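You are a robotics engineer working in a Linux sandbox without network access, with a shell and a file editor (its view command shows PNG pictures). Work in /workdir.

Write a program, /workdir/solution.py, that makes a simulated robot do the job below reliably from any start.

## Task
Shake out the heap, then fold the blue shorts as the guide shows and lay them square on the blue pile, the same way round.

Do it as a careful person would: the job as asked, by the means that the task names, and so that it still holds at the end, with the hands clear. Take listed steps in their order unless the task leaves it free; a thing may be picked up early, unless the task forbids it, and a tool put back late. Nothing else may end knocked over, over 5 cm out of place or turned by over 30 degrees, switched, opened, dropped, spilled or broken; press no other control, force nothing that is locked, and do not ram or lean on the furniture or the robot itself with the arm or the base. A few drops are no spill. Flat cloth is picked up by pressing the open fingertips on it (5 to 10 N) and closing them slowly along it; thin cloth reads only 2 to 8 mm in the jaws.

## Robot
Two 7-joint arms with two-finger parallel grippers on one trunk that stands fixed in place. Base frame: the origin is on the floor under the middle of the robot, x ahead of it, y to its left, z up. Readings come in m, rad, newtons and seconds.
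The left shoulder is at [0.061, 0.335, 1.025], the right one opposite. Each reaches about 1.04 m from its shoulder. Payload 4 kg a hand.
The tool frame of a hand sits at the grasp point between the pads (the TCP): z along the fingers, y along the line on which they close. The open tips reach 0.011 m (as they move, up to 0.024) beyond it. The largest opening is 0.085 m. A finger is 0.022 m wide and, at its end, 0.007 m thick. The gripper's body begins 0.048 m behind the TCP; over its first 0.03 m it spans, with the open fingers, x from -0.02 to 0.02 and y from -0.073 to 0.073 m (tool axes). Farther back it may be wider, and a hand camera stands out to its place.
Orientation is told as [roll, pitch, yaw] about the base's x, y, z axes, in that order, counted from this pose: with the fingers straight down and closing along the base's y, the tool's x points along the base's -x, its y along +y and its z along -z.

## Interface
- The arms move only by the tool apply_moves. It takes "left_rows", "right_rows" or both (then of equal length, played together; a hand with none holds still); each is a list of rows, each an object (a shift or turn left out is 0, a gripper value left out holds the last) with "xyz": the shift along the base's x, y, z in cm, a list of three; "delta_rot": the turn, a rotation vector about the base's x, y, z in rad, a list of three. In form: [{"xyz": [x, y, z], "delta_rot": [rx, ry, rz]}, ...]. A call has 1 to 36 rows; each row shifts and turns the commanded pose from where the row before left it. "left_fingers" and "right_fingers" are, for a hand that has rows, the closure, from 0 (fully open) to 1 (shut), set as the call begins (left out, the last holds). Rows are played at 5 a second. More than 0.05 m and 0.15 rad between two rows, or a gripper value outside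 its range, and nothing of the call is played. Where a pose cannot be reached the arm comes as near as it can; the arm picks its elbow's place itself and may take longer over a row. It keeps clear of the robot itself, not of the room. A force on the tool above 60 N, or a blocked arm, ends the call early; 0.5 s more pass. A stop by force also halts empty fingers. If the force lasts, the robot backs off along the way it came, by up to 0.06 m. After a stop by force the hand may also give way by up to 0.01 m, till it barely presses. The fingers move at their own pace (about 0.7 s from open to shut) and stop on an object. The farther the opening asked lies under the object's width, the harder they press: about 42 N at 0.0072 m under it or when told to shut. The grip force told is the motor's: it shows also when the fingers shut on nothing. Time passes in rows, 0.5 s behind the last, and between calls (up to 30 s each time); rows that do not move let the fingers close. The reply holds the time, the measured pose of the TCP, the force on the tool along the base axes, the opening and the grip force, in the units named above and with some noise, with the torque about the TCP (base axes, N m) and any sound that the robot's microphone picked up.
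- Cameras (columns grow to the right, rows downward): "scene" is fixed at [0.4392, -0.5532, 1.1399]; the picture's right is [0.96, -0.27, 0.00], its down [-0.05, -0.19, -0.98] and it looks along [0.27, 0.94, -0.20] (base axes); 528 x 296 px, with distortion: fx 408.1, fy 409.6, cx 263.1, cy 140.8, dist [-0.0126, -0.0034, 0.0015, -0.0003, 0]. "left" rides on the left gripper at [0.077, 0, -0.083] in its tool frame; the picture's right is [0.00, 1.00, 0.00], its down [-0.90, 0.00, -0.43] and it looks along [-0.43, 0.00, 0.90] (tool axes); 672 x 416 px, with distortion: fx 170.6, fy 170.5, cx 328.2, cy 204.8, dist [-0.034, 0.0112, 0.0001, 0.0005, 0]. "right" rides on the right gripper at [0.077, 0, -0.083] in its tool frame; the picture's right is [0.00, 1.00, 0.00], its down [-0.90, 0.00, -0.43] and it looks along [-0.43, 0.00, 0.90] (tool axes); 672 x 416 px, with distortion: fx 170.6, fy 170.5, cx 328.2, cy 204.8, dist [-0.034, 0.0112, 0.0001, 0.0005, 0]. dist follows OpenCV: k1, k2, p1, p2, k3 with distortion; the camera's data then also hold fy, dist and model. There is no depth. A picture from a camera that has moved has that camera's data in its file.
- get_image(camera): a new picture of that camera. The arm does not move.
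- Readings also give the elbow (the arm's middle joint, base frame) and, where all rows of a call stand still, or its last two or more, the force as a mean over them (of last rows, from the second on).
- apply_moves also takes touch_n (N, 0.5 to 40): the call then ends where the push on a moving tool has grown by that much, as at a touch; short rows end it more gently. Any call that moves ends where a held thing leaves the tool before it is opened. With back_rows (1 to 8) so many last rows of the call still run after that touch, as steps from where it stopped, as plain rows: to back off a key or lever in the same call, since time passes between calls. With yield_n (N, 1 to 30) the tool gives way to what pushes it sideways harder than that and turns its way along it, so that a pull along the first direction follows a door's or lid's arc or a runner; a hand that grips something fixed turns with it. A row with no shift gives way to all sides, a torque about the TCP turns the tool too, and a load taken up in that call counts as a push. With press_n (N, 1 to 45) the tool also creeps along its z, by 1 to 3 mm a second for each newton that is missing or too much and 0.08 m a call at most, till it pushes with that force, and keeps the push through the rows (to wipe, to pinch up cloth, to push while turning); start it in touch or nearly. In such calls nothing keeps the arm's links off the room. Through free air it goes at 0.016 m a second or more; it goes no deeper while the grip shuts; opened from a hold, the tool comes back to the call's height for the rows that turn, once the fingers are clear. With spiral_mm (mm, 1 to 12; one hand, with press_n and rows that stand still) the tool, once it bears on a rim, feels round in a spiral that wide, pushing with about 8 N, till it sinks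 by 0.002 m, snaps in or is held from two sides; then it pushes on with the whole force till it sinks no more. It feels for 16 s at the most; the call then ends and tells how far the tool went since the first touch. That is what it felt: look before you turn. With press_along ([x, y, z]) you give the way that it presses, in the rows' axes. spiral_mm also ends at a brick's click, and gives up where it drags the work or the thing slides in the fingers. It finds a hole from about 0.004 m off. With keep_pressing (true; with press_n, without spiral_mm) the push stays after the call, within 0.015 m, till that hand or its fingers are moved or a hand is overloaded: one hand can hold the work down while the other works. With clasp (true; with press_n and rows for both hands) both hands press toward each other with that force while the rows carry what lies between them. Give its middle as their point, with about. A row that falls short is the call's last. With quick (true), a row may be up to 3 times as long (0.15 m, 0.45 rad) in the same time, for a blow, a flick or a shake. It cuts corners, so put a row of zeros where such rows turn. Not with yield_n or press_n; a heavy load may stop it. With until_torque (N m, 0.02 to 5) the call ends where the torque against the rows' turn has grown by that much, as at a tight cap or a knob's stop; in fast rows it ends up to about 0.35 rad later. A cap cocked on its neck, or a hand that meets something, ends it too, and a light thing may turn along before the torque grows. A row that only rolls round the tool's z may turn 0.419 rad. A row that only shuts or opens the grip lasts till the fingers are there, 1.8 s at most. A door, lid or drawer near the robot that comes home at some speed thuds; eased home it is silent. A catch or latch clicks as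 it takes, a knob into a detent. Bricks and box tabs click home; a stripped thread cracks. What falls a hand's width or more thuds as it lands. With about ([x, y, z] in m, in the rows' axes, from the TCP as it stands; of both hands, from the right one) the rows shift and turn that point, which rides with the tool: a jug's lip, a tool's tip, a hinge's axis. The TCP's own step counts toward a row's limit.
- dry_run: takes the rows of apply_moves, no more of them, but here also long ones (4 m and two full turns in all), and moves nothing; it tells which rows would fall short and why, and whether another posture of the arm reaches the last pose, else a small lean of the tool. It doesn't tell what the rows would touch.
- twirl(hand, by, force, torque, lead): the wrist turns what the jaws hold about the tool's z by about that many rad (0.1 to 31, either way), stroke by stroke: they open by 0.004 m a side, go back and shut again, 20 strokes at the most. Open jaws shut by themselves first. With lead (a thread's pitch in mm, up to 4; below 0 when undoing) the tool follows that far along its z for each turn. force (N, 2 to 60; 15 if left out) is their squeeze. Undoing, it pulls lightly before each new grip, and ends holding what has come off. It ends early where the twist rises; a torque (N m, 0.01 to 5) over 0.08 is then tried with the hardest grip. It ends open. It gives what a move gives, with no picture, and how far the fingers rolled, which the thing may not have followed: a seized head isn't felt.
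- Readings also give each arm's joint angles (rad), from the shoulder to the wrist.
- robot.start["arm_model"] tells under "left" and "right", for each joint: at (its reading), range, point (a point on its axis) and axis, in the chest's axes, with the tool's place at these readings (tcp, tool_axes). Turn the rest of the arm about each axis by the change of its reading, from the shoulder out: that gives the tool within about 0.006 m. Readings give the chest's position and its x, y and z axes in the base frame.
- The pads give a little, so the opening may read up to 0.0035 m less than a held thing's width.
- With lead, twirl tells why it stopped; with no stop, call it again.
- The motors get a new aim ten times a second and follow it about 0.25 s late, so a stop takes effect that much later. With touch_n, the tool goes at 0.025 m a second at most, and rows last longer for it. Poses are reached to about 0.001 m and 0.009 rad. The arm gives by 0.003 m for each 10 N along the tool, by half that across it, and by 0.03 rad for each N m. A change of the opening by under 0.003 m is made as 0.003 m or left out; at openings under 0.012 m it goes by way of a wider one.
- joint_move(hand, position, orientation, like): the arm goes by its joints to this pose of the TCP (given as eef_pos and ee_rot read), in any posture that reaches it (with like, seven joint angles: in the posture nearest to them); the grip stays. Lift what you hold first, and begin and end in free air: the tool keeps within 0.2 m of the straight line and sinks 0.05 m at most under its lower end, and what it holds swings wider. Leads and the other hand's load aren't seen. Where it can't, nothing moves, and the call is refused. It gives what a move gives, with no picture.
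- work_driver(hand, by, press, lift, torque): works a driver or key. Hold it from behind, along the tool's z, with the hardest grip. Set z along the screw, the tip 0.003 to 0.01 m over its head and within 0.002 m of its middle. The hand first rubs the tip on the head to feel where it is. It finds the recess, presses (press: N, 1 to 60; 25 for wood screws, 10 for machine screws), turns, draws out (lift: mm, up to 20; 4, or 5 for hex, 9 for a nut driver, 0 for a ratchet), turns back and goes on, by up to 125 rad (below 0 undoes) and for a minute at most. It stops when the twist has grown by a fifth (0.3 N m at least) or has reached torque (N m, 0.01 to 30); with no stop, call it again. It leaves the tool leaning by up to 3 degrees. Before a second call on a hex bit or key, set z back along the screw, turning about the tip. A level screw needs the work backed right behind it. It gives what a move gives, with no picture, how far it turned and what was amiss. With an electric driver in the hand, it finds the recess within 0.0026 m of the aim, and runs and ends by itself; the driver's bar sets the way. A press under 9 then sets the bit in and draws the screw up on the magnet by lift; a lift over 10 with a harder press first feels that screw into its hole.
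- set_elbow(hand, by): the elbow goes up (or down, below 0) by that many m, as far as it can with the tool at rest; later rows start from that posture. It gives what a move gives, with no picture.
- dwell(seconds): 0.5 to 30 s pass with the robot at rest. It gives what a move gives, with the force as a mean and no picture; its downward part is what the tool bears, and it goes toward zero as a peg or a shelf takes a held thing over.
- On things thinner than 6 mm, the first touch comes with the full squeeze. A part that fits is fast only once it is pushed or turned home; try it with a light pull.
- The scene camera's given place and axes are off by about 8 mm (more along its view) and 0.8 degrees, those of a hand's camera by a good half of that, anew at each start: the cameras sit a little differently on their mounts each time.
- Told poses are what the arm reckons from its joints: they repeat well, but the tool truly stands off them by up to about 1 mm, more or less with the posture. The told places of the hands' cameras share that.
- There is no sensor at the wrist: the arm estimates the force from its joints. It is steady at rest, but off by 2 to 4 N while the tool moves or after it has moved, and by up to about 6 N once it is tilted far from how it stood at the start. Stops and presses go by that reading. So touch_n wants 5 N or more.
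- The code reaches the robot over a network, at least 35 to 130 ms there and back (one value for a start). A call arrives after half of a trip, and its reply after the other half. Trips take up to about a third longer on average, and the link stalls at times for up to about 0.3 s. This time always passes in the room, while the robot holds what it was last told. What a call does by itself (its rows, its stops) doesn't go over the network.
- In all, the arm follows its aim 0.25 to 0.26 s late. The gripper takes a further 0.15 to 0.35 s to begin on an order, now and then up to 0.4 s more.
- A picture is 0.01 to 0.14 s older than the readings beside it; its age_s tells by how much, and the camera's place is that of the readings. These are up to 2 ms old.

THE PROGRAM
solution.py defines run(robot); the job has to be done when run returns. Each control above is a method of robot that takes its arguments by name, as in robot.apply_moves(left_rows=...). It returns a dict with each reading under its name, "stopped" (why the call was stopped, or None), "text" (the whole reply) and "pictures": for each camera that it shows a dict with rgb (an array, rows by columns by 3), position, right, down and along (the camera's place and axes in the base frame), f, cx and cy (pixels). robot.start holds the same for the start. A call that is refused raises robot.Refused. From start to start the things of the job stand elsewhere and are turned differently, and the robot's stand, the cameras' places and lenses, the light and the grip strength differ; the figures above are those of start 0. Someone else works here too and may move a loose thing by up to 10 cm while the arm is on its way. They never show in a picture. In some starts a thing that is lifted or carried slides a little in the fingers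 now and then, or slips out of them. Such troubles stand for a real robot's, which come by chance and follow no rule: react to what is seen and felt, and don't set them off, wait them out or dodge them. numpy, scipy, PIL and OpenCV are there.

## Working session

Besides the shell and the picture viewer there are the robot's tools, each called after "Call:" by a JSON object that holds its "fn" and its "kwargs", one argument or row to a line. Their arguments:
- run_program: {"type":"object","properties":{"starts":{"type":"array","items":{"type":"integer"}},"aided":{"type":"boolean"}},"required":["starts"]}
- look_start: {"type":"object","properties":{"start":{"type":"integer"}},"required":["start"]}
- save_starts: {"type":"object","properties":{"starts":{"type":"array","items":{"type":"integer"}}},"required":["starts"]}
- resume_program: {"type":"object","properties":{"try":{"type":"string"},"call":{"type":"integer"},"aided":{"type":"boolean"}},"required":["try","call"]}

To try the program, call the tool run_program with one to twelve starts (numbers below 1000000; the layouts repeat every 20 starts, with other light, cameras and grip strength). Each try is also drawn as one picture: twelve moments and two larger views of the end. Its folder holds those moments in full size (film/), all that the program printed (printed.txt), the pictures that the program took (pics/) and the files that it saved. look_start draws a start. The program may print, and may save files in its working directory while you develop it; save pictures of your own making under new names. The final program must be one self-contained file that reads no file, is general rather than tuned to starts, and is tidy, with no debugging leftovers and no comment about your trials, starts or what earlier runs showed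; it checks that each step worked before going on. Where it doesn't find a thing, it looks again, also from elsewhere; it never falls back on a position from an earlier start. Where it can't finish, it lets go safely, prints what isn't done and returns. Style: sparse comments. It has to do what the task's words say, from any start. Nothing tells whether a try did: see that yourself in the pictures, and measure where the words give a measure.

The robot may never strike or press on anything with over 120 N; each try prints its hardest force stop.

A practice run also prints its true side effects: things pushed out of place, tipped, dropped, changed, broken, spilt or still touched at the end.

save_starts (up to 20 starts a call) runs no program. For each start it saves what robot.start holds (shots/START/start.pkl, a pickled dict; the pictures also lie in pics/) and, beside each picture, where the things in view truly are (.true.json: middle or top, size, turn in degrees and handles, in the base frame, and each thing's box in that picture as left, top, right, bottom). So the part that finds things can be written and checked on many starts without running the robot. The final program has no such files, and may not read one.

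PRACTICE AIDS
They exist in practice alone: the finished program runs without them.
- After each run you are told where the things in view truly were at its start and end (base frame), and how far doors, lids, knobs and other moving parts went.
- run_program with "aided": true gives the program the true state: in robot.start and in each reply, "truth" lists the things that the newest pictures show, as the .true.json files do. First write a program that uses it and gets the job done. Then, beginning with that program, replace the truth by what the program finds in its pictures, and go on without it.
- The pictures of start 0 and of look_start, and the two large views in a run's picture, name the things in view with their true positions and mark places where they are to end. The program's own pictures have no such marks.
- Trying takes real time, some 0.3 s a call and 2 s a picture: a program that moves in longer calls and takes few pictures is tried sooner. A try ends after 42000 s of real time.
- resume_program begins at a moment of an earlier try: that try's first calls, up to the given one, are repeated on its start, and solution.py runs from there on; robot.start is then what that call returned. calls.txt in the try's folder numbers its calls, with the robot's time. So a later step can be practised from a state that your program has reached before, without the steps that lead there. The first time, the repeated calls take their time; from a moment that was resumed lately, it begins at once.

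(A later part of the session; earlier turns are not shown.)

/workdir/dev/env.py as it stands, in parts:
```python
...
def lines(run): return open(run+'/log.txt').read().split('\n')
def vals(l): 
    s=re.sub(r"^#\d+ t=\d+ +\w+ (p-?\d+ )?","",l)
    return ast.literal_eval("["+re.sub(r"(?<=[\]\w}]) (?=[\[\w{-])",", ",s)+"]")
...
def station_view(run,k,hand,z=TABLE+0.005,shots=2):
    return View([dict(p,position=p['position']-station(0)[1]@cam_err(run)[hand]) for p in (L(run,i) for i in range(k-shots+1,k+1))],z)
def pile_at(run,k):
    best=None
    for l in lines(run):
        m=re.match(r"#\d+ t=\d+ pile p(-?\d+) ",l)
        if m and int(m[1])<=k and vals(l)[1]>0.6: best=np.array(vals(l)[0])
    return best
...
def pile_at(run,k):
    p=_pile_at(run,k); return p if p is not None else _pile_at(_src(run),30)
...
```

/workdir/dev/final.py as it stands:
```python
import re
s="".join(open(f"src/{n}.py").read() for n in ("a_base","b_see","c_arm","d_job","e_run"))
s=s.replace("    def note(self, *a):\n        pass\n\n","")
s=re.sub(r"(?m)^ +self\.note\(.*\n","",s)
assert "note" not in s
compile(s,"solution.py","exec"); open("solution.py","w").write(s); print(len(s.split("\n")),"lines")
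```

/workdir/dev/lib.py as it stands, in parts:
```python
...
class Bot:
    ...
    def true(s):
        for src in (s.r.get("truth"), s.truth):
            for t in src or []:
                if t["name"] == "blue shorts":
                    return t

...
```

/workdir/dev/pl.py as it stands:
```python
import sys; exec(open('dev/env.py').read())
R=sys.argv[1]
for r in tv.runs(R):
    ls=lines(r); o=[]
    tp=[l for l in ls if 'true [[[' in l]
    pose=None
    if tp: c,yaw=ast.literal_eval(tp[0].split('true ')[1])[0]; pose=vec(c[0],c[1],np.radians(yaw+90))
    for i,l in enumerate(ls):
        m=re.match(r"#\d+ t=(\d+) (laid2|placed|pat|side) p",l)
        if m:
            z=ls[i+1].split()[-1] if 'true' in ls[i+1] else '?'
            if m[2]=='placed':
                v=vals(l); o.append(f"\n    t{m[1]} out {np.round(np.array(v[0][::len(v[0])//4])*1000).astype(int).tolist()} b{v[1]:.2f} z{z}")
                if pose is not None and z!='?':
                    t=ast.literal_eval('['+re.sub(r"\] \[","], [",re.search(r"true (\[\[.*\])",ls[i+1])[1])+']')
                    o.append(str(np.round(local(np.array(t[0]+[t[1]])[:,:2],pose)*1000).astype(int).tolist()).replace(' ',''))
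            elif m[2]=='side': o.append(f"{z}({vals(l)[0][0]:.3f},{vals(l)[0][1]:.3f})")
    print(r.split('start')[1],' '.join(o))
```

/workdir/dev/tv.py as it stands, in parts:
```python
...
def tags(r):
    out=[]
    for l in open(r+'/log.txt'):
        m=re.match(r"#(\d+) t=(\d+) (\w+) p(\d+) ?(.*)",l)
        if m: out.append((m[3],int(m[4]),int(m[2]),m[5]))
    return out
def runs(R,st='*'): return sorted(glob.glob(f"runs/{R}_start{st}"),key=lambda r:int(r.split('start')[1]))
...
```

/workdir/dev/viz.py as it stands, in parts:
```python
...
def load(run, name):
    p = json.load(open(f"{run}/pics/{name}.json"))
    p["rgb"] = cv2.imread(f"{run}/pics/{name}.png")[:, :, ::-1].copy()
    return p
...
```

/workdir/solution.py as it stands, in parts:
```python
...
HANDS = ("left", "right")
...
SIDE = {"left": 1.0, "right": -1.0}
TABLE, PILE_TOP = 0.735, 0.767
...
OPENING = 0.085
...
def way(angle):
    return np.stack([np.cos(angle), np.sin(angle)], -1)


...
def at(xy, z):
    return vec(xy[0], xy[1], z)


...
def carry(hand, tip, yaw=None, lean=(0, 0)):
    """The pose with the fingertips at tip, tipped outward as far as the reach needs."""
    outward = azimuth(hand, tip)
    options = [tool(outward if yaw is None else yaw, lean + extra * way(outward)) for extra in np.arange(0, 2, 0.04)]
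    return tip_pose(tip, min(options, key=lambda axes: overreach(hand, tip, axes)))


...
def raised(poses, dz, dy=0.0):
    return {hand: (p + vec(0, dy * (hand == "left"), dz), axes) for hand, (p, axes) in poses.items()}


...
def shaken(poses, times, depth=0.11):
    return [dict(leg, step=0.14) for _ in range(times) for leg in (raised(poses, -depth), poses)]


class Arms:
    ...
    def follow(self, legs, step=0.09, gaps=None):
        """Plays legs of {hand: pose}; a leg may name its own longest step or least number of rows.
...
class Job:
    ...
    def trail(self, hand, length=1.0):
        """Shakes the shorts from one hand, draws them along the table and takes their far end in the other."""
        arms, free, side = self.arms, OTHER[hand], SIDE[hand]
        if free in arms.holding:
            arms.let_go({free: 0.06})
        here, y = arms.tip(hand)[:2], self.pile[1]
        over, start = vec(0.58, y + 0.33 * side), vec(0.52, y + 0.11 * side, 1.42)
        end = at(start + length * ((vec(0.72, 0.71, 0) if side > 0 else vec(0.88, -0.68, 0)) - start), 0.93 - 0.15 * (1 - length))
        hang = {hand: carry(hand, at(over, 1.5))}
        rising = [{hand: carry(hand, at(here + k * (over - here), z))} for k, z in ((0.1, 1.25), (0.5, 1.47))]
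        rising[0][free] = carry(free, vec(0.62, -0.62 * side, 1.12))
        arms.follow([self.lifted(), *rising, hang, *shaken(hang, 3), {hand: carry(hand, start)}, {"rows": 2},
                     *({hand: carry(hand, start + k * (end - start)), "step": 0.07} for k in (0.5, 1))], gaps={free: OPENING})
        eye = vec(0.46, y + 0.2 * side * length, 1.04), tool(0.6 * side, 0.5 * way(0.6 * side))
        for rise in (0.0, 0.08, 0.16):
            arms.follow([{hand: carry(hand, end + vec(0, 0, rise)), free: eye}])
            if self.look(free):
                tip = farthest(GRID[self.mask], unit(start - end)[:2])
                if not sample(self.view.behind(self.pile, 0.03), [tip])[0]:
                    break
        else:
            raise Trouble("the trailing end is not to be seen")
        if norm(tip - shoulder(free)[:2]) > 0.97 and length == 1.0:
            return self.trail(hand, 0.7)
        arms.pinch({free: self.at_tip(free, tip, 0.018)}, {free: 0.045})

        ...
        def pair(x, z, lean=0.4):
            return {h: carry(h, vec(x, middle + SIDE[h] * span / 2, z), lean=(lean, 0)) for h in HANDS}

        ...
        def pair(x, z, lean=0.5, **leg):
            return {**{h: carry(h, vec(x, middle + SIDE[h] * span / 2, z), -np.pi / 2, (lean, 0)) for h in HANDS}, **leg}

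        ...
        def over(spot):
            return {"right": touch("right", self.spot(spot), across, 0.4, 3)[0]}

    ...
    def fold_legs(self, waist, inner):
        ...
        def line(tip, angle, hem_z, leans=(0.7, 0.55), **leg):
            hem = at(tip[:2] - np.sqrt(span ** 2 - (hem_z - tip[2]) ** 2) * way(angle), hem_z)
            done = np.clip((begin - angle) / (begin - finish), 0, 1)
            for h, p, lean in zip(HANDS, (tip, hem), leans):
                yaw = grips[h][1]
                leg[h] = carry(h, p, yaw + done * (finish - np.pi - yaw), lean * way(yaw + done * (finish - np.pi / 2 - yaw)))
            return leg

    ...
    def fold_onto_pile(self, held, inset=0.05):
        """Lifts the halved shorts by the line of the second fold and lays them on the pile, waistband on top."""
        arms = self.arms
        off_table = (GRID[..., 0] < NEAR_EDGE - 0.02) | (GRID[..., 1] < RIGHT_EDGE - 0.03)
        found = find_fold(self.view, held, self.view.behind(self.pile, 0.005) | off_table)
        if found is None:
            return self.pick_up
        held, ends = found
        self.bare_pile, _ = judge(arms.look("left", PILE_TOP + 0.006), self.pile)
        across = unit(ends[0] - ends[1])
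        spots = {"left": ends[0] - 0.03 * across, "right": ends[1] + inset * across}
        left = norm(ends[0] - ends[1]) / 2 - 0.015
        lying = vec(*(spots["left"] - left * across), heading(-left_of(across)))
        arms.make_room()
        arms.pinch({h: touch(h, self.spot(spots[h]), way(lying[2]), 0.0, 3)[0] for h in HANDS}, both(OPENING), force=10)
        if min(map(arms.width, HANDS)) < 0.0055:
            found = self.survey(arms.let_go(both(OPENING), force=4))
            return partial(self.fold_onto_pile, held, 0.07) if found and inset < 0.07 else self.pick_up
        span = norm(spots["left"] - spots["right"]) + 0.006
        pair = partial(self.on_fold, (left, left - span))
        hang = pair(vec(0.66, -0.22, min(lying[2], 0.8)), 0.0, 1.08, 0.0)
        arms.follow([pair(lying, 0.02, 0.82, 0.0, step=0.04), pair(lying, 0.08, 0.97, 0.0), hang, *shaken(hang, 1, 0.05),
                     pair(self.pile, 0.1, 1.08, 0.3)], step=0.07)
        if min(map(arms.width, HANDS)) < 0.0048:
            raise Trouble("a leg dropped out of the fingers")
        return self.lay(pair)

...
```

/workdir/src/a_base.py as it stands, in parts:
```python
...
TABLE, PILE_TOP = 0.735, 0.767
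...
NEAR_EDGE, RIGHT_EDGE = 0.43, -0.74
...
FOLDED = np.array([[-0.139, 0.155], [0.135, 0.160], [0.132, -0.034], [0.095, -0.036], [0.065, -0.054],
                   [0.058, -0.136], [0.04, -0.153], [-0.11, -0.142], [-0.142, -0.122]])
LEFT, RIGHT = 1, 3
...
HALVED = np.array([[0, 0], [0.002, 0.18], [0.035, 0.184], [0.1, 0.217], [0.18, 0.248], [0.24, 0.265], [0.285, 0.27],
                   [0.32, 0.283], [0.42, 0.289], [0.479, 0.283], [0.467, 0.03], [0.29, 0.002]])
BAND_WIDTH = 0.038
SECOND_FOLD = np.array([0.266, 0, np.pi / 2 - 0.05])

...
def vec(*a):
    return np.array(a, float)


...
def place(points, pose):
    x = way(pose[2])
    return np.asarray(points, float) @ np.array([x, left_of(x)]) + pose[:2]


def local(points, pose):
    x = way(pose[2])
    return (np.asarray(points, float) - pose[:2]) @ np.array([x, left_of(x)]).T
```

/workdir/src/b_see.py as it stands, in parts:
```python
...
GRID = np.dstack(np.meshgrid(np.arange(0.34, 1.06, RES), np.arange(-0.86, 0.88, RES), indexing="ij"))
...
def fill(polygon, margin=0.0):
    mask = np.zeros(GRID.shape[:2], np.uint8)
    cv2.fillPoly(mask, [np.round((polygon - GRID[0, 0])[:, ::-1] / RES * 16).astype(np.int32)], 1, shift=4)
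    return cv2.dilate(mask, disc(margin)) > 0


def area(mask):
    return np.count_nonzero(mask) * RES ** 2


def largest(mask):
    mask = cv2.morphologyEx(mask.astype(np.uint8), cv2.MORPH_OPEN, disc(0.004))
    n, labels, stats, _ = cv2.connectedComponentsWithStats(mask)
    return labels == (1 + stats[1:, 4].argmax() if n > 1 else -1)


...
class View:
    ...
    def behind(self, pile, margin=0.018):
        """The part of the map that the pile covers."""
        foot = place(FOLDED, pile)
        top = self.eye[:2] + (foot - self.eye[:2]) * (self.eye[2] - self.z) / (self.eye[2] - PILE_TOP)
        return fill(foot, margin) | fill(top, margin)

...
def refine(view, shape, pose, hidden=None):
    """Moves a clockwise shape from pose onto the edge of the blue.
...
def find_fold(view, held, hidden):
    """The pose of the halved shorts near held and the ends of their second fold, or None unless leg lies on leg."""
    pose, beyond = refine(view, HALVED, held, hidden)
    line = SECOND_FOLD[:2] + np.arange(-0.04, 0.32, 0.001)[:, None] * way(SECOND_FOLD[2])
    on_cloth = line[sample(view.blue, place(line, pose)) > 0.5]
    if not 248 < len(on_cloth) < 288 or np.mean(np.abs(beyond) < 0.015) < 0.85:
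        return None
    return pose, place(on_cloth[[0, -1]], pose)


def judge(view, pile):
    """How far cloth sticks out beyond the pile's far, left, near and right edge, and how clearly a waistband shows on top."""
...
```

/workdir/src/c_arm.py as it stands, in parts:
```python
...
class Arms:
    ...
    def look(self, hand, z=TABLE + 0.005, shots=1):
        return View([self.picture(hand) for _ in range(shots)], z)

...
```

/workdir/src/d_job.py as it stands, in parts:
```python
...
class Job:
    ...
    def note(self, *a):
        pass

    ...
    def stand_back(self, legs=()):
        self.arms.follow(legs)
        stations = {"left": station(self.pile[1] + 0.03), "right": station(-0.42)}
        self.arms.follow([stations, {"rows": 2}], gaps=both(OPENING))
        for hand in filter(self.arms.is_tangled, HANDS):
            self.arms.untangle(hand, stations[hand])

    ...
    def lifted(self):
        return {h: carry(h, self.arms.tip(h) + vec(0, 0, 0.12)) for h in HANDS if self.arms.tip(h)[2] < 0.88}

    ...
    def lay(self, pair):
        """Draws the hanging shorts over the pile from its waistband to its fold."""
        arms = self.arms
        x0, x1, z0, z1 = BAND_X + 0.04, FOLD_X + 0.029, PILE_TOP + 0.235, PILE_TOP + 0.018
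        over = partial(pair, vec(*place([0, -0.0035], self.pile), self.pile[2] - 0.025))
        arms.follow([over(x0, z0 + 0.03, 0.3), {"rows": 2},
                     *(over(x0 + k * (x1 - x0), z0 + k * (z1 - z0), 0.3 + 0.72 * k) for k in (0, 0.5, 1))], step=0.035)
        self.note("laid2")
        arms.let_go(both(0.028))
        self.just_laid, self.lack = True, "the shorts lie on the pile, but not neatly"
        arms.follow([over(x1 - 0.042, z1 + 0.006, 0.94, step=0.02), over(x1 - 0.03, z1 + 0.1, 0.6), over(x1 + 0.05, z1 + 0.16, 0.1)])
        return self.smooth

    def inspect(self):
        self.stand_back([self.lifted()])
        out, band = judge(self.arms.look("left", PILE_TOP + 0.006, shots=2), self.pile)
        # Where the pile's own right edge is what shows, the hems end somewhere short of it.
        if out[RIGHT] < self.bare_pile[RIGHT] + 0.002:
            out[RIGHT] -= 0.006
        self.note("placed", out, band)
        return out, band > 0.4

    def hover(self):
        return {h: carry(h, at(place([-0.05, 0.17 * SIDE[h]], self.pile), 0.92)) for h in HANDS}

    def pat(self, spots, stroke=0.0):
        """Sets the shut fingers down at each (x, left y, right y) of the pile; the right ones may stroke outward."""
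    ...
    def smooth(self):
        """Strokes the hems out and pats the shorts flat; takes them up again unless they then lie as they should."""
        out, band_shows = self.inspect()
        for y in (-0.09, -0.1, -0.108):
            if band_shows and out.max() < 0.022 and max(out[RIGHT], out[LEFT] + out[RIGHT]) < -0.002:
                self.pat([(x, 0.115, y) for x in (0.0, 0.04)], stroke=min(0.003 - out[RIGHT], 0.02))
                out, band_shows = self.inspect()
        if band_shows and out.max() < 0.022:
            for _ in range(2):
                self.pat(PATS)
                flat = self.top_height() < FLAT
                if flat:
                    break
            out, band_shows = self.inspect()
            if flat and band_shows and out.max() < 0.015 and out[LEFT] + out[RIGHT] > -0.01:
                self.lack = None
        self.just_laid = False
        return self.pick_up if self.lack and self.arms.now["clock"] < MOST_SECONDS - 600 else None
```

```bash
cd /workdir && python3 dev/relog.py 050; cat runs/050_start41/printed.txt | head -40
```

```text
050_start41 t t @117(139) @141(192) c c @186(104) 
   FOLD2@186 bare-11 [-4,8,3,-7] z801/798 z800/798 [-5,10,2,-7] t t t t t t t t @526(111) @557(157) @581(193) @603(190) c c @652(108) 
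   FOLD2@652 bare-12 [1,13,-1,-4] z798/796 [1,13,-2,-2]
050_start45 t t @113(142) @135(215) c @171(114) 
   FOLD2@171 bare-12 [7,2,-4,-5] [7,2,-5,-4] [7,2,-5,-4] [8,2,-5,-4] z791/795 [8,3,-4,-3]
050_start46 t t @115(156) @136(195) c c @183(111) 
   FOLD2@183 bare-11 [18,1,2,-10] [15,-1,2,-9] [14,-2,3,-9] [14,-7,3,-6] z808/809 z807/808 [9,-2,5,-5] t t @430(138) @455(193) c c @504(112) t t t @608(151) @640(186) @663(195) c c @711(107) 
   FOLD2@711 bare-11 [2,-5,3,-6] [1,-1,2,-4] [1,0,1,-3] [1,0,2,-2] z810/811 z808/810 [-4,5,2,-3] t t t @962(89) t t t @1070(128) @1100(98) t t @1173(80) t t t t @1280(138) @1310(173) @1332(196) c c @1383(112) 
   FOLD2@1383 bare-11 [2,-8,4,9] z794/797 [-6,-9,4,9]
050_start48 t t @117(124) @144(119) t t t t t @255(145) @287(173) @313(207) c c @358(109) 
   FOLD2@358 bare-11 [3,0,-1,-9] [3,-2,-1,-9] [3,-2,-1,-7] [3,-2,-1,-7] z791/794 [4,-2,-3,-7]
050_start50 t @75(11) t t t @155(106) @178(43) t t t t @283(185) @310(198) c c @360(109) 
   FOLD2@360 bare-8 [19,-6,7,-8] [19,-6,7,-6] [19,-6,7,-5] [19,-7,6,-4] z808/807 z807/805 [20,-5,5,-4] t t t @612(148) @635(198) c c @685(114) 
   FOLD2@686 bare-8 [14,-4,4,6] z797/797 [12,-4,4,6]
050_start51 t t @113(148) @138(194) c c @183(112) 
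   FOLD2@183 bare-14 [7,12,-8,0] z800/800 z799/799 [6,12,-6,0] t t t @408(133) @438(158) @467(140) t t t @574(159) @597(196) c c @642(110) 
   FOLD2@642 bare-14 [-1,2,0,-7] [-1,2,-1,-8] [-1,2,-1,-6] [-1,2,-1,-6] z799/798 z795/792 [1,2,-2,-4]
050_start54 t t @114(129) @141(170) @166(207) c c @211(106) 
   FOLD2@211 bare-12 [-3,-8,-1,-4] [-3,-8,-1,-4] [-3,-8,-1,-4] [-1,-8,-1,-4] z800/796 z800/794 [-2,-6,-2,-4]
050_start55 t t @113(146) @137(206) c c @183(110) 
   FOLD2@183 bare-9 [7,7,3,0] z798/796 [6,9,1,2]
050_start58 t t @109(150) @133(196) c c @177(109) 
   FOLD2@177 bare-15 [-8,-6,-1,-8] [-8,-6,0,-8] [-8,-6,-1,-7] [-8,-6,-1,-7] z793/793 [-10,-4,-1,-10] t t @367(132) @391(198) c c @438(106) 
   FOLD2@438 bare-15 [21,10,-1,-15] [21,10,-3,-15] [22,8,-3,-14] [22,8,-3,-14] z802/800 z802/800 [15,8,-2,-14] t t t @696(136) @727(146) @756(134) t t t t @861(140) t t t @939(141) @970(170) @992(199) c c @1038(107) 
   FOLD2@1038 bare-15 [32,14,-3,-15] t t @1149(174) @1171(198) c c @1212(105) 
   FOLD2@1212 bare-15 [-8,-6,-2,-15] [-8,-6,-1,-15] [-8,-6,-1,-11] [-8,-6,-3,-8] z795/795 [-9,-6,-2,-9] t t @1403(130) @1426(196) c c @1472(110) 
   FOLD2@1472 bare-16 [2,-2,-3,-12] [2,-4,-3,-11] [2,-6,-3,-10] [1,-8,-3,-10] z793/792 [-2,-8,-3,-9] t t t @1690(140) @1721(172) @1743(201) c c @1790(107) 
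   FOLD2@1790 bare-16 [-1,-8,-1,-14] [-3,-8,-1,-14] [-3,-9,-1,-14] [-3,-9,-1,-14] z793/793 [-3,-7,-2,-14]
050_start59 t t @122(147) @147(205) c c @191(106) 
   FOLD2@191 bare-11 [2,5,2,-12] [2,5,2,-10] [3,4,2,-8] [2,3,1,-8] z794/790 [5,4,1,-8]
050_start60 t t @112(155) @136(184) c c @183(111) 
   FOLD2@183 bare-11 [0,-5,7,11] z802/800 z802/800 [-2,-4,8,12] t t t @417(111) @446(141) @474(139) t t t @581(174) @605(185) c c @652(107) 
   FOLD2@652 bare-12 [5,1,-1,-13] [5,1,-1,-13] [6,1,-2,-5] [5,1,-2,-4] z802/801 z803/801 [6,3,-5,-4] t t t @924(136) @948(183) c c @999(110) 
   FOLD2@999 bare-12 [7,-8,1,-3] [7,-7,0,-2] z794/794 [7,-4,1,-2]
050_start62 t t @111(123) @135(211) @156(212) c c @203(109) 
   FOLD2@203 bare-13 [5,-8,-1,-13] [5,-9,-1,-13] [4,-9,-1,-13] [5,-10,-2,-12] z795/793 [6,-10,-3,-13] t t @393(181) @417(214) c c @464(107) t t t t t t @575(172) @598(213) c c @644(126) t t t @749(133) @779(165) @802(217) c c c @856(108) 
   FOLD2@856 bare-13 [0,-7,-1,-5] [0,-7,-1,-5] [0,-7,-1,-4] [0,-7,-1,-4] z793/793 [0,-7,-1,-4] t t @1054(153) @1081(218) c c @1130(109) 
   FOLD2@1130 bare-13 [2,-10,-1,-8] [1,-9,0,-8] [1,-10,0,-7] [1,-10,0,-5] z797/795 [-1,-9,0,-5] t t @1315(77) @1341(87) @1363(100) t t t t @1489(168) @1510(212) c c @1556(109) 
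   FOLD2@1556 bare-13 [-3,-11,0,-9] [-4,-11,0,-6] [-4,-11,0,-6] [-3,-10,0,-6] z795/794 [-3,-10,-1,-7] t t @1752(153) @1774(214) c c @1825(109) 
   FOLD2@1825 bare-13 [0,-10,1,-7] [1,-11,1,-6] [0,-10,1,-7] [0,-10,1,-7] z795/793 [0,-10,1,-6]
Trying again: the cloth left the fingers
The shorts lie folded on their pile.
```

```bash
cd /workdir && cat > dev/hb.py <<'EOF'
"""hb.py RUNS: per attempt, how far the blue reaches beyond the halved template's side near the waist"""
import sys; exec(open('dev/env.py').read())
for R in sys.argv[1].split(','):
  for r in tv.runs(R):
    s=r.split('start')[1]
    T=tv.tags(r); F=[i for i,t in enumerate(T) if t[0]=='fold2']+[len(T)]
    ls=lines(r)
    for a,b in zip(F,F[1:]):
        PL=[t for t in T[a:b] if t[0]=='placed']
        if not PL: continue
        k=T[a][1]; pile=pile_at(r,k); v=station_view(r,k,'right')
        held=vec(0.594,min(place(FOLDED,pile)[:,1].min()-0.055,-0.15)+0.027,4.142)
        hid=v.behind(pile,0.005)|(GRID[...,0]<NEAR_EDGE-0.02)|(GRID[...,1]<RIGHT_EDGE-0.03)
        pose,bey=refine(v,HALVED,held,hid)
        m=largest(v.blue&~v.behind(pile,0.018))
        P=local(GRID[m],pose)
        prof=[int(1000*P[np.abs(P[:,0]-x)<0.004,1].max()) for x in (0.01,0.03,0.05,0.07,0.09,0.11,0.13)]
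        outside=area(m&~fill(place(HALVED,pose),0.012))*1e4
        t0,t1=float(T[a][2]),float(T[b][2]) if b<len(T) else 1e9
        pl=[vals(l)[0] for l in ls if re.match(r"#\d+ t=\d+ placed p",l) and t0<=float(l.split()[1][2:])<t1]
        sd=[vals(l)[0] for l in ls if re.match(r"#\d+ t=\d+ side p",l) and t0<=float(l.split()[1][2:])<t1]
        print(R,s.ljust(3),str(T[a][2]).ljust(5),prof,'max%3d min%3d n>15:%2d'%(bey.max()*1000,bey.min()*1000,(bey>0.015).sum()),'out %.1f'%outside,(np.array(pl[0])*1000).astype(int).tolist(),sd[-1:] )
EOF
python3 dev/hb.py 048,050
```

```text
048 22  211   [186, 188, 190, 202, 215, 225, 233] max  4 min -3 n>15: 0 out 0.0 [6, 4, 3, -9] [[0.797, 0.798]]
048 22  496   [170, 177, 186, 195, 209, 220, 230] max  4 min -9 n>15: 0 out 0.0 [-5, -3, -2, -10] [[0.797, 0.794]]
048 23  178   [181, 183, 190, 200, 209, 219, 228] max  6 min -8 n>15: 0 out 0.0 [-9, 8, -1, -14] [[0.793, 0.791]]
048 24  287   [167, 177, 181, 194, 204, 214, 223] max  5 min-15 n>15: 0 out 0.0 [3, 2, -3, -13] [[0.797, 0.795]]
048 26  351   [173, 178, 190, 199, 209, 222, 231] max  7 min -6 n>15: 0 out 0.0 [3, 5, 5, 0] [[0.796, 0.794]]
048 27  194   [169, 175, 185, 195, 208, 218, 230] max  6 min-12 n>15: 0 out 0.0 [3, 15, -2, -1] [[0.798, 0.798]]
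048 28  216   [170, 176, 180, 192, 203, 215, 225] max  6 min -6 n>15: 0 out 0.0 [4, -9, 0, -12] [[0.801, 0.798]]
048 28  517   [185, 189, 194, 204, 215, 225, 234] max  5 min -7 n>15: 0 out 0.0 [-1, -6, 2, -4] [[0.798, 0.795]]
048 29  179   [176, 177, 189, 202, 210, 220, 229] max  6 min -9 n>15: 0 out 0.0 [0, -8, 4, 3] [[0.793, 0.793]]
048 31  426   [164, 180, 182, 198, 210, 220, 230] max  5 min-12 n>15: 0 out 0.0 [-2, 7, -2, -9] [[0.8, 0.801]]
048 32  181   [174, 181, 186, 197, 207, 217, 227] max  5 min-11 n>15: 0 out 0.0 [-2, 0, -1, 1] [[0.793, 0.794]]
048 33  351   [149, 183, 186, 197, 208, 218, 229] max  6 min-10 n>15: 0 out 0.0 [0, -6, 1, -5] [[0.793, 0.791]]
048 36  342   [176, 183, 193, 206, 217, 227, 238] max  6 min -8 n>15: 0 out 0.0 [3, 4, -4, -5] [[0.791, 0.795]]
048 37  182   [173, 179, 188, 199, 208, 217, 227] max  5 min -7 n>15: 0 out 0.0 [4, 8, 3, -7] [[0.796, 0.794]]
050 41  187   [175, 171, 182, 193, 203, 214, 225] max 10 min -5 n>15: 0 out 0.0 [-4, 8, 3, -7] [[0.8, 0.798]]
050 41  652   [180, 175, 182, 197, 209, 219, 229] max  6 min -7 n>15: 0 out 0.0 [1, 13, -1, -4] [[0.798, 0.796]]
050 45  171   [172, 187, 192, 206, 216, 226, 235] max  8 min -3 n>15: 0 out 0.0 [7, 2, -4, -5] [[0.791, 0.795]]
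050 46  183   [181, 191, 221, 245, 254, 241, 241] max 36 min-10 n>15: 5 out 13.5 [18, 1, 2, -10] [[0.807, 0.808]]
050 46  712   [114, 175, 214, 229, 229, 251, 248] max 31 min-28 n>15: 7 out 7.7 [2, -5, 3, -6] [[0.808, 0.81]]
050 46  1383  [178, 181, 194, 204, 214, 224, 232] max  6 min -5 n>15: 0 out 0.0 [2, -8, 4, 9] [[0.794, 0.797]]
050 48  359   [175, 179, 188, 197, 209, 218, 230] max  7 min -4 n>15: 0 out 0.0 [3, 0, -1, -9] [[0.791, 0.794]]
050 50  360   [142, 213, 254, 254, 251, 246, 236] max 43 min-10 n>15: 7 out 26.3 [19, -6, 7, -8] [[0.807, 0.805]]
050 50  686   [178, 186, 196, 207, 215, 223, 231] max 13 min -3 n>15: 0 out 0.5 [14, -4, 4, 6] [[0.797, 0.797]]
050 51  183   [168, 177, 187, 200, 211, 221, 231] max  8 min-17 n>15: 0 out 0.0 [7, 12, -8, 0] [[0.799, 0.799]]
050 51  643   [172, 185, 188, 199, 211, 221, 230] max  3 min -3 n>15: 0 out 0.0 [-1, 2, 0, -7] [[0.795, 0.792]]
050 54  212   [179, 181, 185, 195, 208, 217, 225] max  6 min -7 n>15: 0 out 0.0 [-3, -8, -1, -4] [[0.8, 0.794]]
050 55  183   [177, 182, 188, 200, 210, 219, 227] max 10 min -4 n>15: 0 out 0.0 [7, 7, 3, 0] [[0.798, 0.796]]
050 58  178   [176, 183, 189, 200, 211, 220, 229] max  4 min -5 n>15: 0 out 0.0 [-8, -6, -1, -8] [[0.793, 0.793]]
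050 58  438   [147, 223, 241, 239, 250, 245, 235] max 44 min-25 n>15: 7 out 21.6 [21, 10, -1, -15] [[0.802, 0.8]]
050 58  1038  [182, 186, 189, 202, 213, 221, 231] max  5 min -5 n>15: 0 out 0.0 [32, 14, -3, -15] []
050 58  1212  [110, 179, 182, 199, 209, 220, 229] max  6 min-26 n>15: 0 out 0.0 [-8, -6, -2, -15] [[0.795, 0.795]]
050 58  1473  [179, 183, 194, 204, 214, 223, 232] max  3 min-15 n>15: 0 out 0.0 [2, -2, -3, -12] [[0.793, 0.792]]
050 58  1790  [176, 181, 190, 202, 212, 219, 223] max  7 min -6 n>15: 0 out 0.0 [-1, -8, -1, -14] [[0.793, 0.793]]
050 59  191   [171, 178, 188, 198, 210, 220, 228] max  5 min -6 n>15: 0 out 0.0 [2, 5, 2, -12] [[0.794, 0.79]]
050 60  183   [181, 184, 195, 203, 215, 225, 234] max  4 min -9 n>15: 0 out 0.0 [0, -5, 7, 11] [[0.802, 0.8]]
050 60  652   [174, 179, 190, 200, 210, 219, 225] max 10 min -5 n>15: 0 out 0.0 [5, 1, -1, -13] [[0.803, 0.801]]
050 60  999   [177, 184, 187, 196, 207, 216, 225] max  4 min -9 n>15: 0 out 0.0 [7, -8, 1, -3] [[0.794, 0.794]]
050 62  204   [188, 190, 193, 201, 211, 220, 228] max  8 min -7 n>15: 0 out 0.0 [5, -8, -1, -13] [[0.795, 0.793]]
050 62  857   [180, 183, 193, 201, 209, 218, 228] max  6 min -3 n>15: 0 out 0.0 [0, -7, -1, -5] [[0.793, 0.793]]
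050 62  1130  [174, 182, 185, 201, 214, 222, 230] max  9 min -5 n>15: 0 out 0.0 [2, -10, -1, -8] [[0.797, 0.795]]
050 62  1557  [178, 184, 190, 202, 212, 222, 232] max  6 min -7 n>15: 0 out 0.0 [-3, -11, 0, -9] [[0.795, 0.794]]
050 62  1825  [168, 181, 186, 197, 207, 216, 225] max  9 min -8 n>15: 0 out 0.0 [0, -10, 1, -7] [[0.795, 0.793]]
```

```bash
cd /workdir && python3 dev/pl.py 048; grep -A2 " placed " runs/048_start27/log.txt | cut -c1-400; grep -m1 -A1 " pile " runs/048_start27/log.txt; cat dev/bare.py; python3 -c "
import json,glob
print(json.dumps(json.load(open(glob.glob('shots/0/pics/*scene.true.json')[0])),indent=0)[:3000].replace('\n',' '))"
```

```text
22 
    t238 out [6, 4, 3, -9] b0.97 z0.801 [[62,-128],[33,-136],[129,-19],[138,-19],[129,154]] 0.799(0.799,0.799) 0.797(0.797,0.798) 
    t344 out [6, 4, 1, 23] b0.98 z0.797 [[50,-168],[35,-139],[131,-19],[141,-18],[129,153]] 
    t522 out [-5, -3, -2, -10] b0.97 z0.799 [[76,-117],[49,-144],[128,-28],[127,-31],[132,145]] 0.794(0.797,0.794) 
    t580 out [-6, -6, 0, 10] b0.98 z0.794 [[67,-144],[48,-148],[129,-30],[126,-34],[130,141]]
23 
    t206 out [-9, 8, -1, -14] b1.00 z0.802 [[86,-99],[51,-142],[130,-25],[126,-11],[124,161]] 0.795(0.793,0.791) 
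    t264 out [-8, 7, 0, -13] b1.00 z0.795 [[79,-107],[51,-145],[128,-29],[126,-11],[122,163]]
24 
    t315 out [3, 2, -3, -13] b0.99 z0.816 [[73,-126],[25,-115],[125,-24],[141,-18],[132,160]] 0.797(0.797,0.795) 
    t374 out [-2, -2, -3, -5] b0.99 z0.797 [[68,-144],[37,-121],[124,-30],[142,-26],[133,154]]
26 
    t381 out [3, 5, 5, 0] b0.93 z0.806 [[23,-139],[57,-133],[133,-29],[134,-13],[130,163]] 0.795(0.796,0.794) 
    t441 out [-1, 2, 5, 30] b0.97 z0.795 [[20,-145],[43,-170],[130,-33],[133,-18],[129,162]]
27 
    t227 out [3, 15, -2, -1] b0.96 z0.806 [[64,-120],[28,-146],[140,1],[134,0],[119,178]] 0.802(0.798,0.798) 
    t284 out [3, 15, -2, 5] b0.94 z0.802 [[60,-145],[31,-152],[142,1],[134,0],[118,178]]
28 
    t244 out [4, -9, 0, -12] b0.84 z0.811 [[77,-125],[24,-114],[122,-33],[137,-19],[134,140]] 0.804(0.803,0.800) 0.803(0.801,0.798) 
    t350 out [5, -9, -2, 17] b0.71 z0.803 [[66,-166],[40,-136],[124,-65],[139,-54],[137,109]] 
    t546 out [-1, -6, 2, -4] b1.00 z0.804 [[57,-146],[63,-123],[137,-15],[123,-40],[127,139]] 0.801(0.798,0.795)
29 
    t206 out [0, -8, 4, 3] b0.99 z0.8 [[64,-141],[25,-144],[129,-40],[124,-35],[133,142]] 0.795(0.793,0.793) 
    t256 out [-2, -8, 6, 3] b1.00 z0.795 [[63,-143],[26,-143],[131,-41],[123,-35],[127,145]]
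31 
    t459 out [-2, 7, -2, -9] b0.74 z0.806 [[52,-142],[75,-122],[139,-11],[117,-5],[126,163]] 0.804(0.800,0.800) 0.804(0.800,0.801) 
    t565 out [-2, 5, -4, -6] b0.92 z0.804 [[50,-153],[73,-138],[138,-11],[115,-7],[129,163]]
32 
    t208 out [-2, 0, -1, 1] b0.99 z0.804 [[65,-129],[27,-151],[135,-26],[137,-21],[134,160]] 0.796(0.793,0.794) 
    t261 out [-1, 1, -1, 2] b1.00 z0.796 [[64,-130],[29,-152],[137,-27],[141,-19],[134,161]]
33 
    t380 out [0, -6, 1, -5] b0.83 z0.811 [[44,-149],[69,-119],[133,-21],[119,-35],[133,140]] 0.793(0.793,0.791) 
    t439 out [-6, -10, 1, 7] b1.00 z0.793 [[41,-163],[59,-151],[132,-29],[124,-44],[129,141]]
36 
    t372 out [3, 4, -4, -5] b1.00 z0.808 [[86,-106],[34,-152],[136,-20],[114,-16],[134,161]] 0.793(0.791,0.795) 
    t431 out [2, 4, -3, -2] b1.00 z0.793 [[77,-125],[36,-154],[139,-23],[118,-17],[134,160]]
37 
    t211 out [4, 8, 3, -7] b1.00 z0.802 [[75,-122],[30,-135],[136,-17],[133,-17],[130,156]] 0.797(0.796,0.794) 
    t272 out [5, 8, 1, 7] b1.00 z0.797 [[69,-149],[29,-147],[137,-17],[134,-16],[127,158]]
#96 t=227 placed p24 [0.003, 0.015, -0.002, -0.001] 0.958
#96 t=227     true [[0.723, -0.102, 0.783], [0.686, -0.126, 0.769], [0.808, 0.013, 0.798], [0.802, 0.013, 0.776]] [0.799, 0.191, 0.775] 0.31 0.806
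#96 t=227     ext [[0.545, 0.17, 0.784], [0.528, -0.096, 0.778], [0.727, -0.111, 0.773], [0.799, 0.191, 0.775]] [0.655, 0.049, 0.777]
--
#113 t=284 placed p29 [0.003, 0.015, -0.002, 0.005] 0.939
#113 t=284     true [[0.718, -0.127, 0.783], [0.688, -0.132, 0.768], [0.81, 0.013, 0.795], [0.802, 0.013, 0.773]] [0.798, 0.191, 0.77] 0.32 0.802
#113 t=284     ext [[0.549, 0.169, 0.778], [0.527, -0.102, 0.773], [0.722, -0.132, 0.771], [0.798, 0.191, 0.77]] [0.655, 0.045, 0.776]
#4 t=19 pile p0 [0.671, 0.024, -0.082] 1.0
#4 t=19     true [[[0.668, 0.022, 0.759], -94.0], [[0.656, 0.02, 0.743], -95.0]]
import sys; exec(open('dev/env.py').read())
for R in sys.argv[1].split(','):
  for r in tv.runs(R):
    T=tv.tags(r); o=[]
    for i,t in enumerate(T):
        if t[0]=='laid2':
            k=[u[1] for u in T[:i] if u[0]=='pile'][-1]
            o.append('bare'+str(np.round(1000*judge(station_view(r,k,'left',PILE_TOP+0.006,1),pile_at(r,k))[0]).astype(int).tolist()))
        if t[0]=='placed': o.append(str(np.round(1000*judge(station_view(r,t[1]-1,'left',PILE_TOP+0.006,2),pile_at(r,k))[0]).astype(int).tolist()))
    print(r[5:],*o)
{ "time_s": 0.0, "things": [ { "name": "blue shorts", "centre": [ 0.641, 0.435, 0.767 ], "corners": [ [ 0.515, 0.557, 0.746 ], [ 0.597, 0.278, 0.743 ], [ 0.775, 0.392, 0.756 ], [ 0.75, 0.502, 0.766 ] ], "top_z": 0.844, "own_corners": [ [ 0.619, 0.484, 0.736 ], [ 0.604, 0.354, 0.736 ], [ 0.617, 0.365, 0.763 ], [ 0.591, 0.42, 0.737 ] ], "lies_open": 0.21, "neck": [ 0.672, 0.358, 0.803 ], "box": [ 188, 179, 296, 244 ] }, { "name": "folded blue shorts", "centre": [ 0.688, -0.013, 0.759 ], "size": [ 0.317, 0.278, 0.016 ], "yaw": -66.0, "tilt": 0, "foot_top_z": [ 0.751, 0.767 ], "box": [ 205, 247, 395, 299 ] }, { "name": "folded blue shorts", "centre": [ 0.669,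 -0.005, 0.743 ], "size": [ 0.317, 0.278, 0.016 ], "yaw": -67.0, "tilt": 0, "foot_top_z": [ 0.732, 0.753 ], "box": [ 206, 293, 395, 299 ] } ] }
```

```bash
cd /workdir && python3 - <<'EOF'
def sub(f,a,b):
    s=open(f).read(); assert s.count(a)==1,(f,a,s.count(a)); open(f,'w').write(s.replace(a,b))
A,B,C,D=[f'src/{n}.py' for n in ('a_base','b_see','c_arm','d_job')]
sub(A,"np.pi / 2 - 0.05])","np.pi / 2 - 0.065])")
sub(B,"    if not 248 < len(on_cloth) < 288 or np.mean(np.abs(beyond) < 0.015) < 0.85:",
      "    if not 248 < len(on_cloth) < 288 or np.mean(np.abs(beyond) < 0.015) < 0.85 or beyond.max() > 0.022:")
sub(D,"vec(*place([0, -0.0035], self.pile), self.pile[2] - 0.025)","vec(*place([0, -0.004], self.pile), self.pile[2] - 0.032)")
sub(D,'''    def inspect(self):
        self.stand_back([self.lifted()])
        out, band = judge(self.arms.look("left", PILE_TOP + 0.006, shots=2), self.pile)
        # Where the pile's own right edge is what shows, the hems end somewhere short of it.
        if out[RIGHT] < self.bare_pile[RIGHT] + 0.002:
            out[RIGHT] -= 0.006
        self.note("placed", out, band)
        return out, band > 0.4
''','''    def inspect(self):
        self.stand_back([self.lifted()])
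        out, band = judge(self.arms.look("left", PILE_TOP + 0.006, shots=2), self.pile)
        self.note("placed", out, band)
        return out, band > 0.4

    def covers_pile(self, out, margin=0.0):
        """Where the pile's own edges are what shows, the shorts end somewhere short of them."""
        left, right = (out - self.bare_pile)[[LEFT, RIGHT]]
        return min(right - 0.002, left + right - 0.007) > margin
''')
sub(D,'''        for y in (-0.09, -0.1, -0.108):
            if band_shows and out.max() < 0.022 and max(out[RIGHT], out[LEFT] + out[RIGHT]) < -0.002:
                self.pat([(x, 0.115, y) for x in (0.0, 0.04)], stroke=min(0.003 - out[RIGHT], 0.02))
''','''        for y, extra in ((-0.09, 0.003), (-0.098, 0.008), (-0.104, 0.013)):
            if band_shows and out.max() < 0.022 and not self.covers_pile(out, 0.002):
                self.pat([(x, 0.115, y) for x in (0.0, 0.04)], stroke=extra + np.clip(-out[RIGHT], 0.008, 0.014))
''')
sub(D,"out.max() < 0.015 and out[LEFT] + out[RIGHT] > -0.01:","out.max() < 0.015 and self.covers_pile(out):")
EOF
python3 dev/final.py; awk 'length>124{print FILENAME": "FNR": "length": "$0}' src/[a-e]_*.py
```

```text
965 lines
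src/b_see.py: 233: 126:     """How far cloth sticks out beyond the pile's far, left, near and right edge, and how clearly a waistband shows on top."""
src/d_job.py: 27: 130:                 arms.follow([self.lifted(), *({hand: carry(hand, vec(0.65, 0.45 * SIDE[hand], z))} for z in (1.3, TABLE + 0.06))])
src/d_job.py: 132: 130:         end = at(start + length * ((vec(0.72, 0.71, 0) if side > 0 else vec(0.88, -0.68, 0)) - start), 0.93 - 0.15 * (1 - length))
src/d_job.py: 137: 126:                      *({hand: carry(hand, start + k * (end - start)), "step": 0.07} for k in (0.5, 1))], gaps={free: OPENING})
src/d_job.py: 193: 125:             self.note("waist", waist, clear, ends, True, None if inner is None else local(inner, waist), local(outer, waist))
src/d_job.py: 235: 132:         arms.follow([raised({h: arms.pose(h) for h in HANDS}, 0.06), pair(0.6, 1.1), hang, *shaken(hang, 2), pair(0.6, 1.3, rows=3),
src/d_job.py: 241: 125:         """Draws the legs together with the open fingers, from where these span the gap; returns the gap left at the hems."""
src/d_job.py: 280: 126:                 leg[h] = carry(h, p, yaw + done * (finish - np.pi - yaw), lean * way(yaw + done * (finish - np.pi / 2 - yaw)))
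src/d_job.py: 350: 133:         arms.follow([over(x1 - 0.042, z1 + 0.006, 0.94, step=0.02), over(x1 - 0.03, z1 + 0.1, 0.6), over(x1 + 0.05, z1 + 0.16, 0.1)])
```

```bash
cd /workdir && python3 - <<'EOF'
def sub(f,a,b):
    s=open(f).read(); assert s.count(a)==1,(f,a,s.count(a)); open(f,'w').write(s.replace(a,b))
A,B,C,D=[f'src/{n}.py' for n in ('a_base','b_see','c_arm','d_job')]
sub(B,"How far cloth sticks out beyond the pile's far, left, near and right edge, and how clearly a waistband shows on top.",
      "How far cloth reaches beyond the pile's far, left, near and right edge, and how clearly a waistband shows.")
sub(D,'''                arms.follow([self.lifted(), *({hand: carry(hand, vec(0.65, 0.45 * SIDE[hand], z))} for z in (1.3, TABLE + 0.06))])
''','''                aside = [{hand: carry(hand, vec(0.65, 0.45 * SIDE[hand], z))} for z in (1.3, TABLE + 0.06)]
                arms.follow([self.lifted(), *aside])
''')
sub(D,'''        end = at(start + length * ((vec(0.72, 0.71, 0) if side > 0 else vec(0.88, -0.68, 0)) - start), 0.93 - 0.15 * (1 - length))
''','''        corner = vec(0.72, 0.71) if side > 0 else vec(0.88, -0.68)
        end = at(start[:2] + length * (corner - start[:2]), 0.93 - 0.15 * (1 - length))
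''')
sub(D,'''        arms.follow([self.lifted(), *rising, hang, *shaken(hang, 3), {hand: carry(hand, start)}, {"rows": 2},
                     *({hand: carry(hand, start + k * (end - start)), "step": 0.07} for k in (0.5, 1))], gaps={free: OPENING})
''','''        drawing = [{hand: carry(hand, start + k * (end - start)), "step": 0.07} for k in (0.5, 1)]
        arms.follow([self.lifted(), *rising, hang, *shaken(hang, 3), {hand: carry(hand, start)}, {"rows": 2}, *drawing],
                    gaps={free: OPENING})
''')
sub(D,'''        arms.follow([raised({h: arms.pose(h) for h in HANDS}, 0.06), pair(0.6, 1.1), hang, *shaken(hang, 2), pair(0.6, 1.3, rows=3),
                     pair(0.875, 1.25, rows=3), pair(0.875, 1.14, step=0.14), pair(0.68, 0.94, step=0.05),
                     pair(0.49, TABLE + 0.012, lean=0.0, step=0.04)])
''','''        arms.follow([raised({h: arms.pose(h) for h in HANDS}, 0.06), pair(0.6, 1.1), hang, *shaken(hang, 2),
                     pair(0.6, 1.3, rows=3), pair(0.875, 1.25, rows=3), pair(0.875, 1.14, step=0.14),
                     pair(0.68, 0.94, step=0.05), pair(0.49, TABLE + 0.012, lean=0.0, step=0.04)])
''')
sub(D,"Draws the legs together with the open fingers, from where these span the gap; returns the gap left at the hems.",
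      "Draws the legs together with the open fingers, where these span the gap; returns the gap left at the hems.")
sub(D,'''                yaw = grips[h][1]
                leg[h] = carry(h, p, yaw + done * (finish - np.pi - yaw), lean * way(yaw + done * (finish - np.pi / 2 - yaw)))
''','''                yaw = grips[h][1] + done * (finish - np.pi - grips[h][1])
                leg[h] = carry(h, p, yaw, lean * way(yaw + done * np.pi / 2))
''')
sub(D,'''        arms.follow([over(x1 - 0.042, z1 + 0.006, 0.94, step=0.02), over(x1 - 0.03, z1 + 0.1, 0.6), over(x1 + 0.05, z1 + 0.16, 0.1)])
''','''        arms.follow([over(x1 - 0.042, z1 + 0.006, 0.94, step=0.02), over(x1 - 0.03, z1 + 0.1, 0.6),
                     over(x1 + 0.05, z1 + 0.16, 0.1)])
''')
sub(D,'''        self.bare_pile, _ = judge(arms.look("left", PILE_TOP + 0.006), self.pile)
''','''        self.bare_pile = np.minimum(judge(arms.look("left", PILE_TOP + 0.006), self.pile)[0], -0.005)
''')
EOF
python3 dev/final.py; awk 'length>122{print FILENAME": "FNR": "length": "$0}' solution.py; cat dev/mock.py | head -50; python3 -c "
exec(open('solution.py').read())
print('ok')"
```

```text
969 lines
solution.py: 318: 124:                for depth in BAND_X - BAND_WIDTH + np.arange(-0.026, 0.025, 0.002) for slant in np.arange(-0.24, 0.25, 0.03))
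solution.py: 507: 123:         """Sets the open fingertips down and presses till they sink no more; the left hand may duck under the right arm."""
solution.py: 508: 124:         legs = [raised(poses, 0.065, 0.15), dict(raised(poses, 0.028, 0.07), step=0.05)] if duck else [raised(poses, 0.055)]
import sys,pickle,numpy as np,os
from scipy.spatial.transform import Rotation as Rot
sys.path.insert(0,'dev'); import viz
ns={}; exec(compile(open('solution.py').read(),'solution.py','exec'),ns)
def L(run,nm):
    p=viz.load(run,nm)
    for k in ("position","right","down","along"): p[k]=np.array(p[k])
    return p
class R:
    class Refused(Exception): pass
    def __init__(s,i):
        s.start=pickle.load(open(f'shots/{i}/start.pkl','rb')); s.r=dict(s.start); s.r['text']='clock'; s.r['stopped']=None; s.i=i; s.k=0
        s.pics={'right':L(f'runs/008_start{i}','002_right'),'left':L(f'runs/008_start{i}','003_left')}
        s.pics['scene']=None
    def apply_moves(s,**k):
        r=dict(s.r); n=0
        for h in ('left','right'):
            rows=k.get(h+'_rows')
            if not rows: continue
            assert len(rows)<=36 and n in (0,len(rows)); n=len(rows)
            p=np.array(r[h+'_eef_pos']); A=Rot.from_euler('xyz',r[h+'_ee_rot'])
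            for w in rows:
                d=np.array(w.get('xyz',[0,0,0]))/100; e=np.array(w.get('delta_rot',[0,0,0]))
                assert np.linalg.norm(d)<=0.15 and np.linalg.norm(e)<=0.45
                p=p+d; A=Rot.from_rotvec(e)*A
            r[h+'_eef_pos']=p.round(4).tolist(); r[h+'_ee_rot']=A.as_euler('xyz').tolist()
            if h+'_fingers' in k:
                assert 0<=k[h+'_fingers']<=1
                r[h+'_gripper_width']=max(0.004,0.085*(1-k[h+'_fingers']))
        r['clock']+=n*0.2+0.6; s.r=r; return r
    def joint_move(s,hand,position,orientation,like):
        s.r=dict(s.r); s.r[hand+'_eef_pos']=position; s.r[hand+'_ee_rot']=orientation; return s.r
    def get_image(s,camera):
        if len(sys.argv)>2 and s.r['clock']>1.5:
            seq=[(0,'left','003_left'),(8,'right','012_right'),(22,'left','025_left'),(40,'right','037_right')]
            for t,c,n in seq:
                if s.r['clock']>t: s.pics[c]=L('/workdir/runs/008_start5',n if n!='012_right' else '015_right')
            if s.r['clock']>40: s.pics['left']=L('/workdir/runs/008_start5','003_left')
            if s.r['clock']>55: s.pics['right']=L('/workdir/runs/007_start2','055_right')
        return {'pictures':s.pics}
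r=R(int(sys.argv[1])); os.chdir('v'); ns['run'](r); print(r.r['clock'])
ok
```

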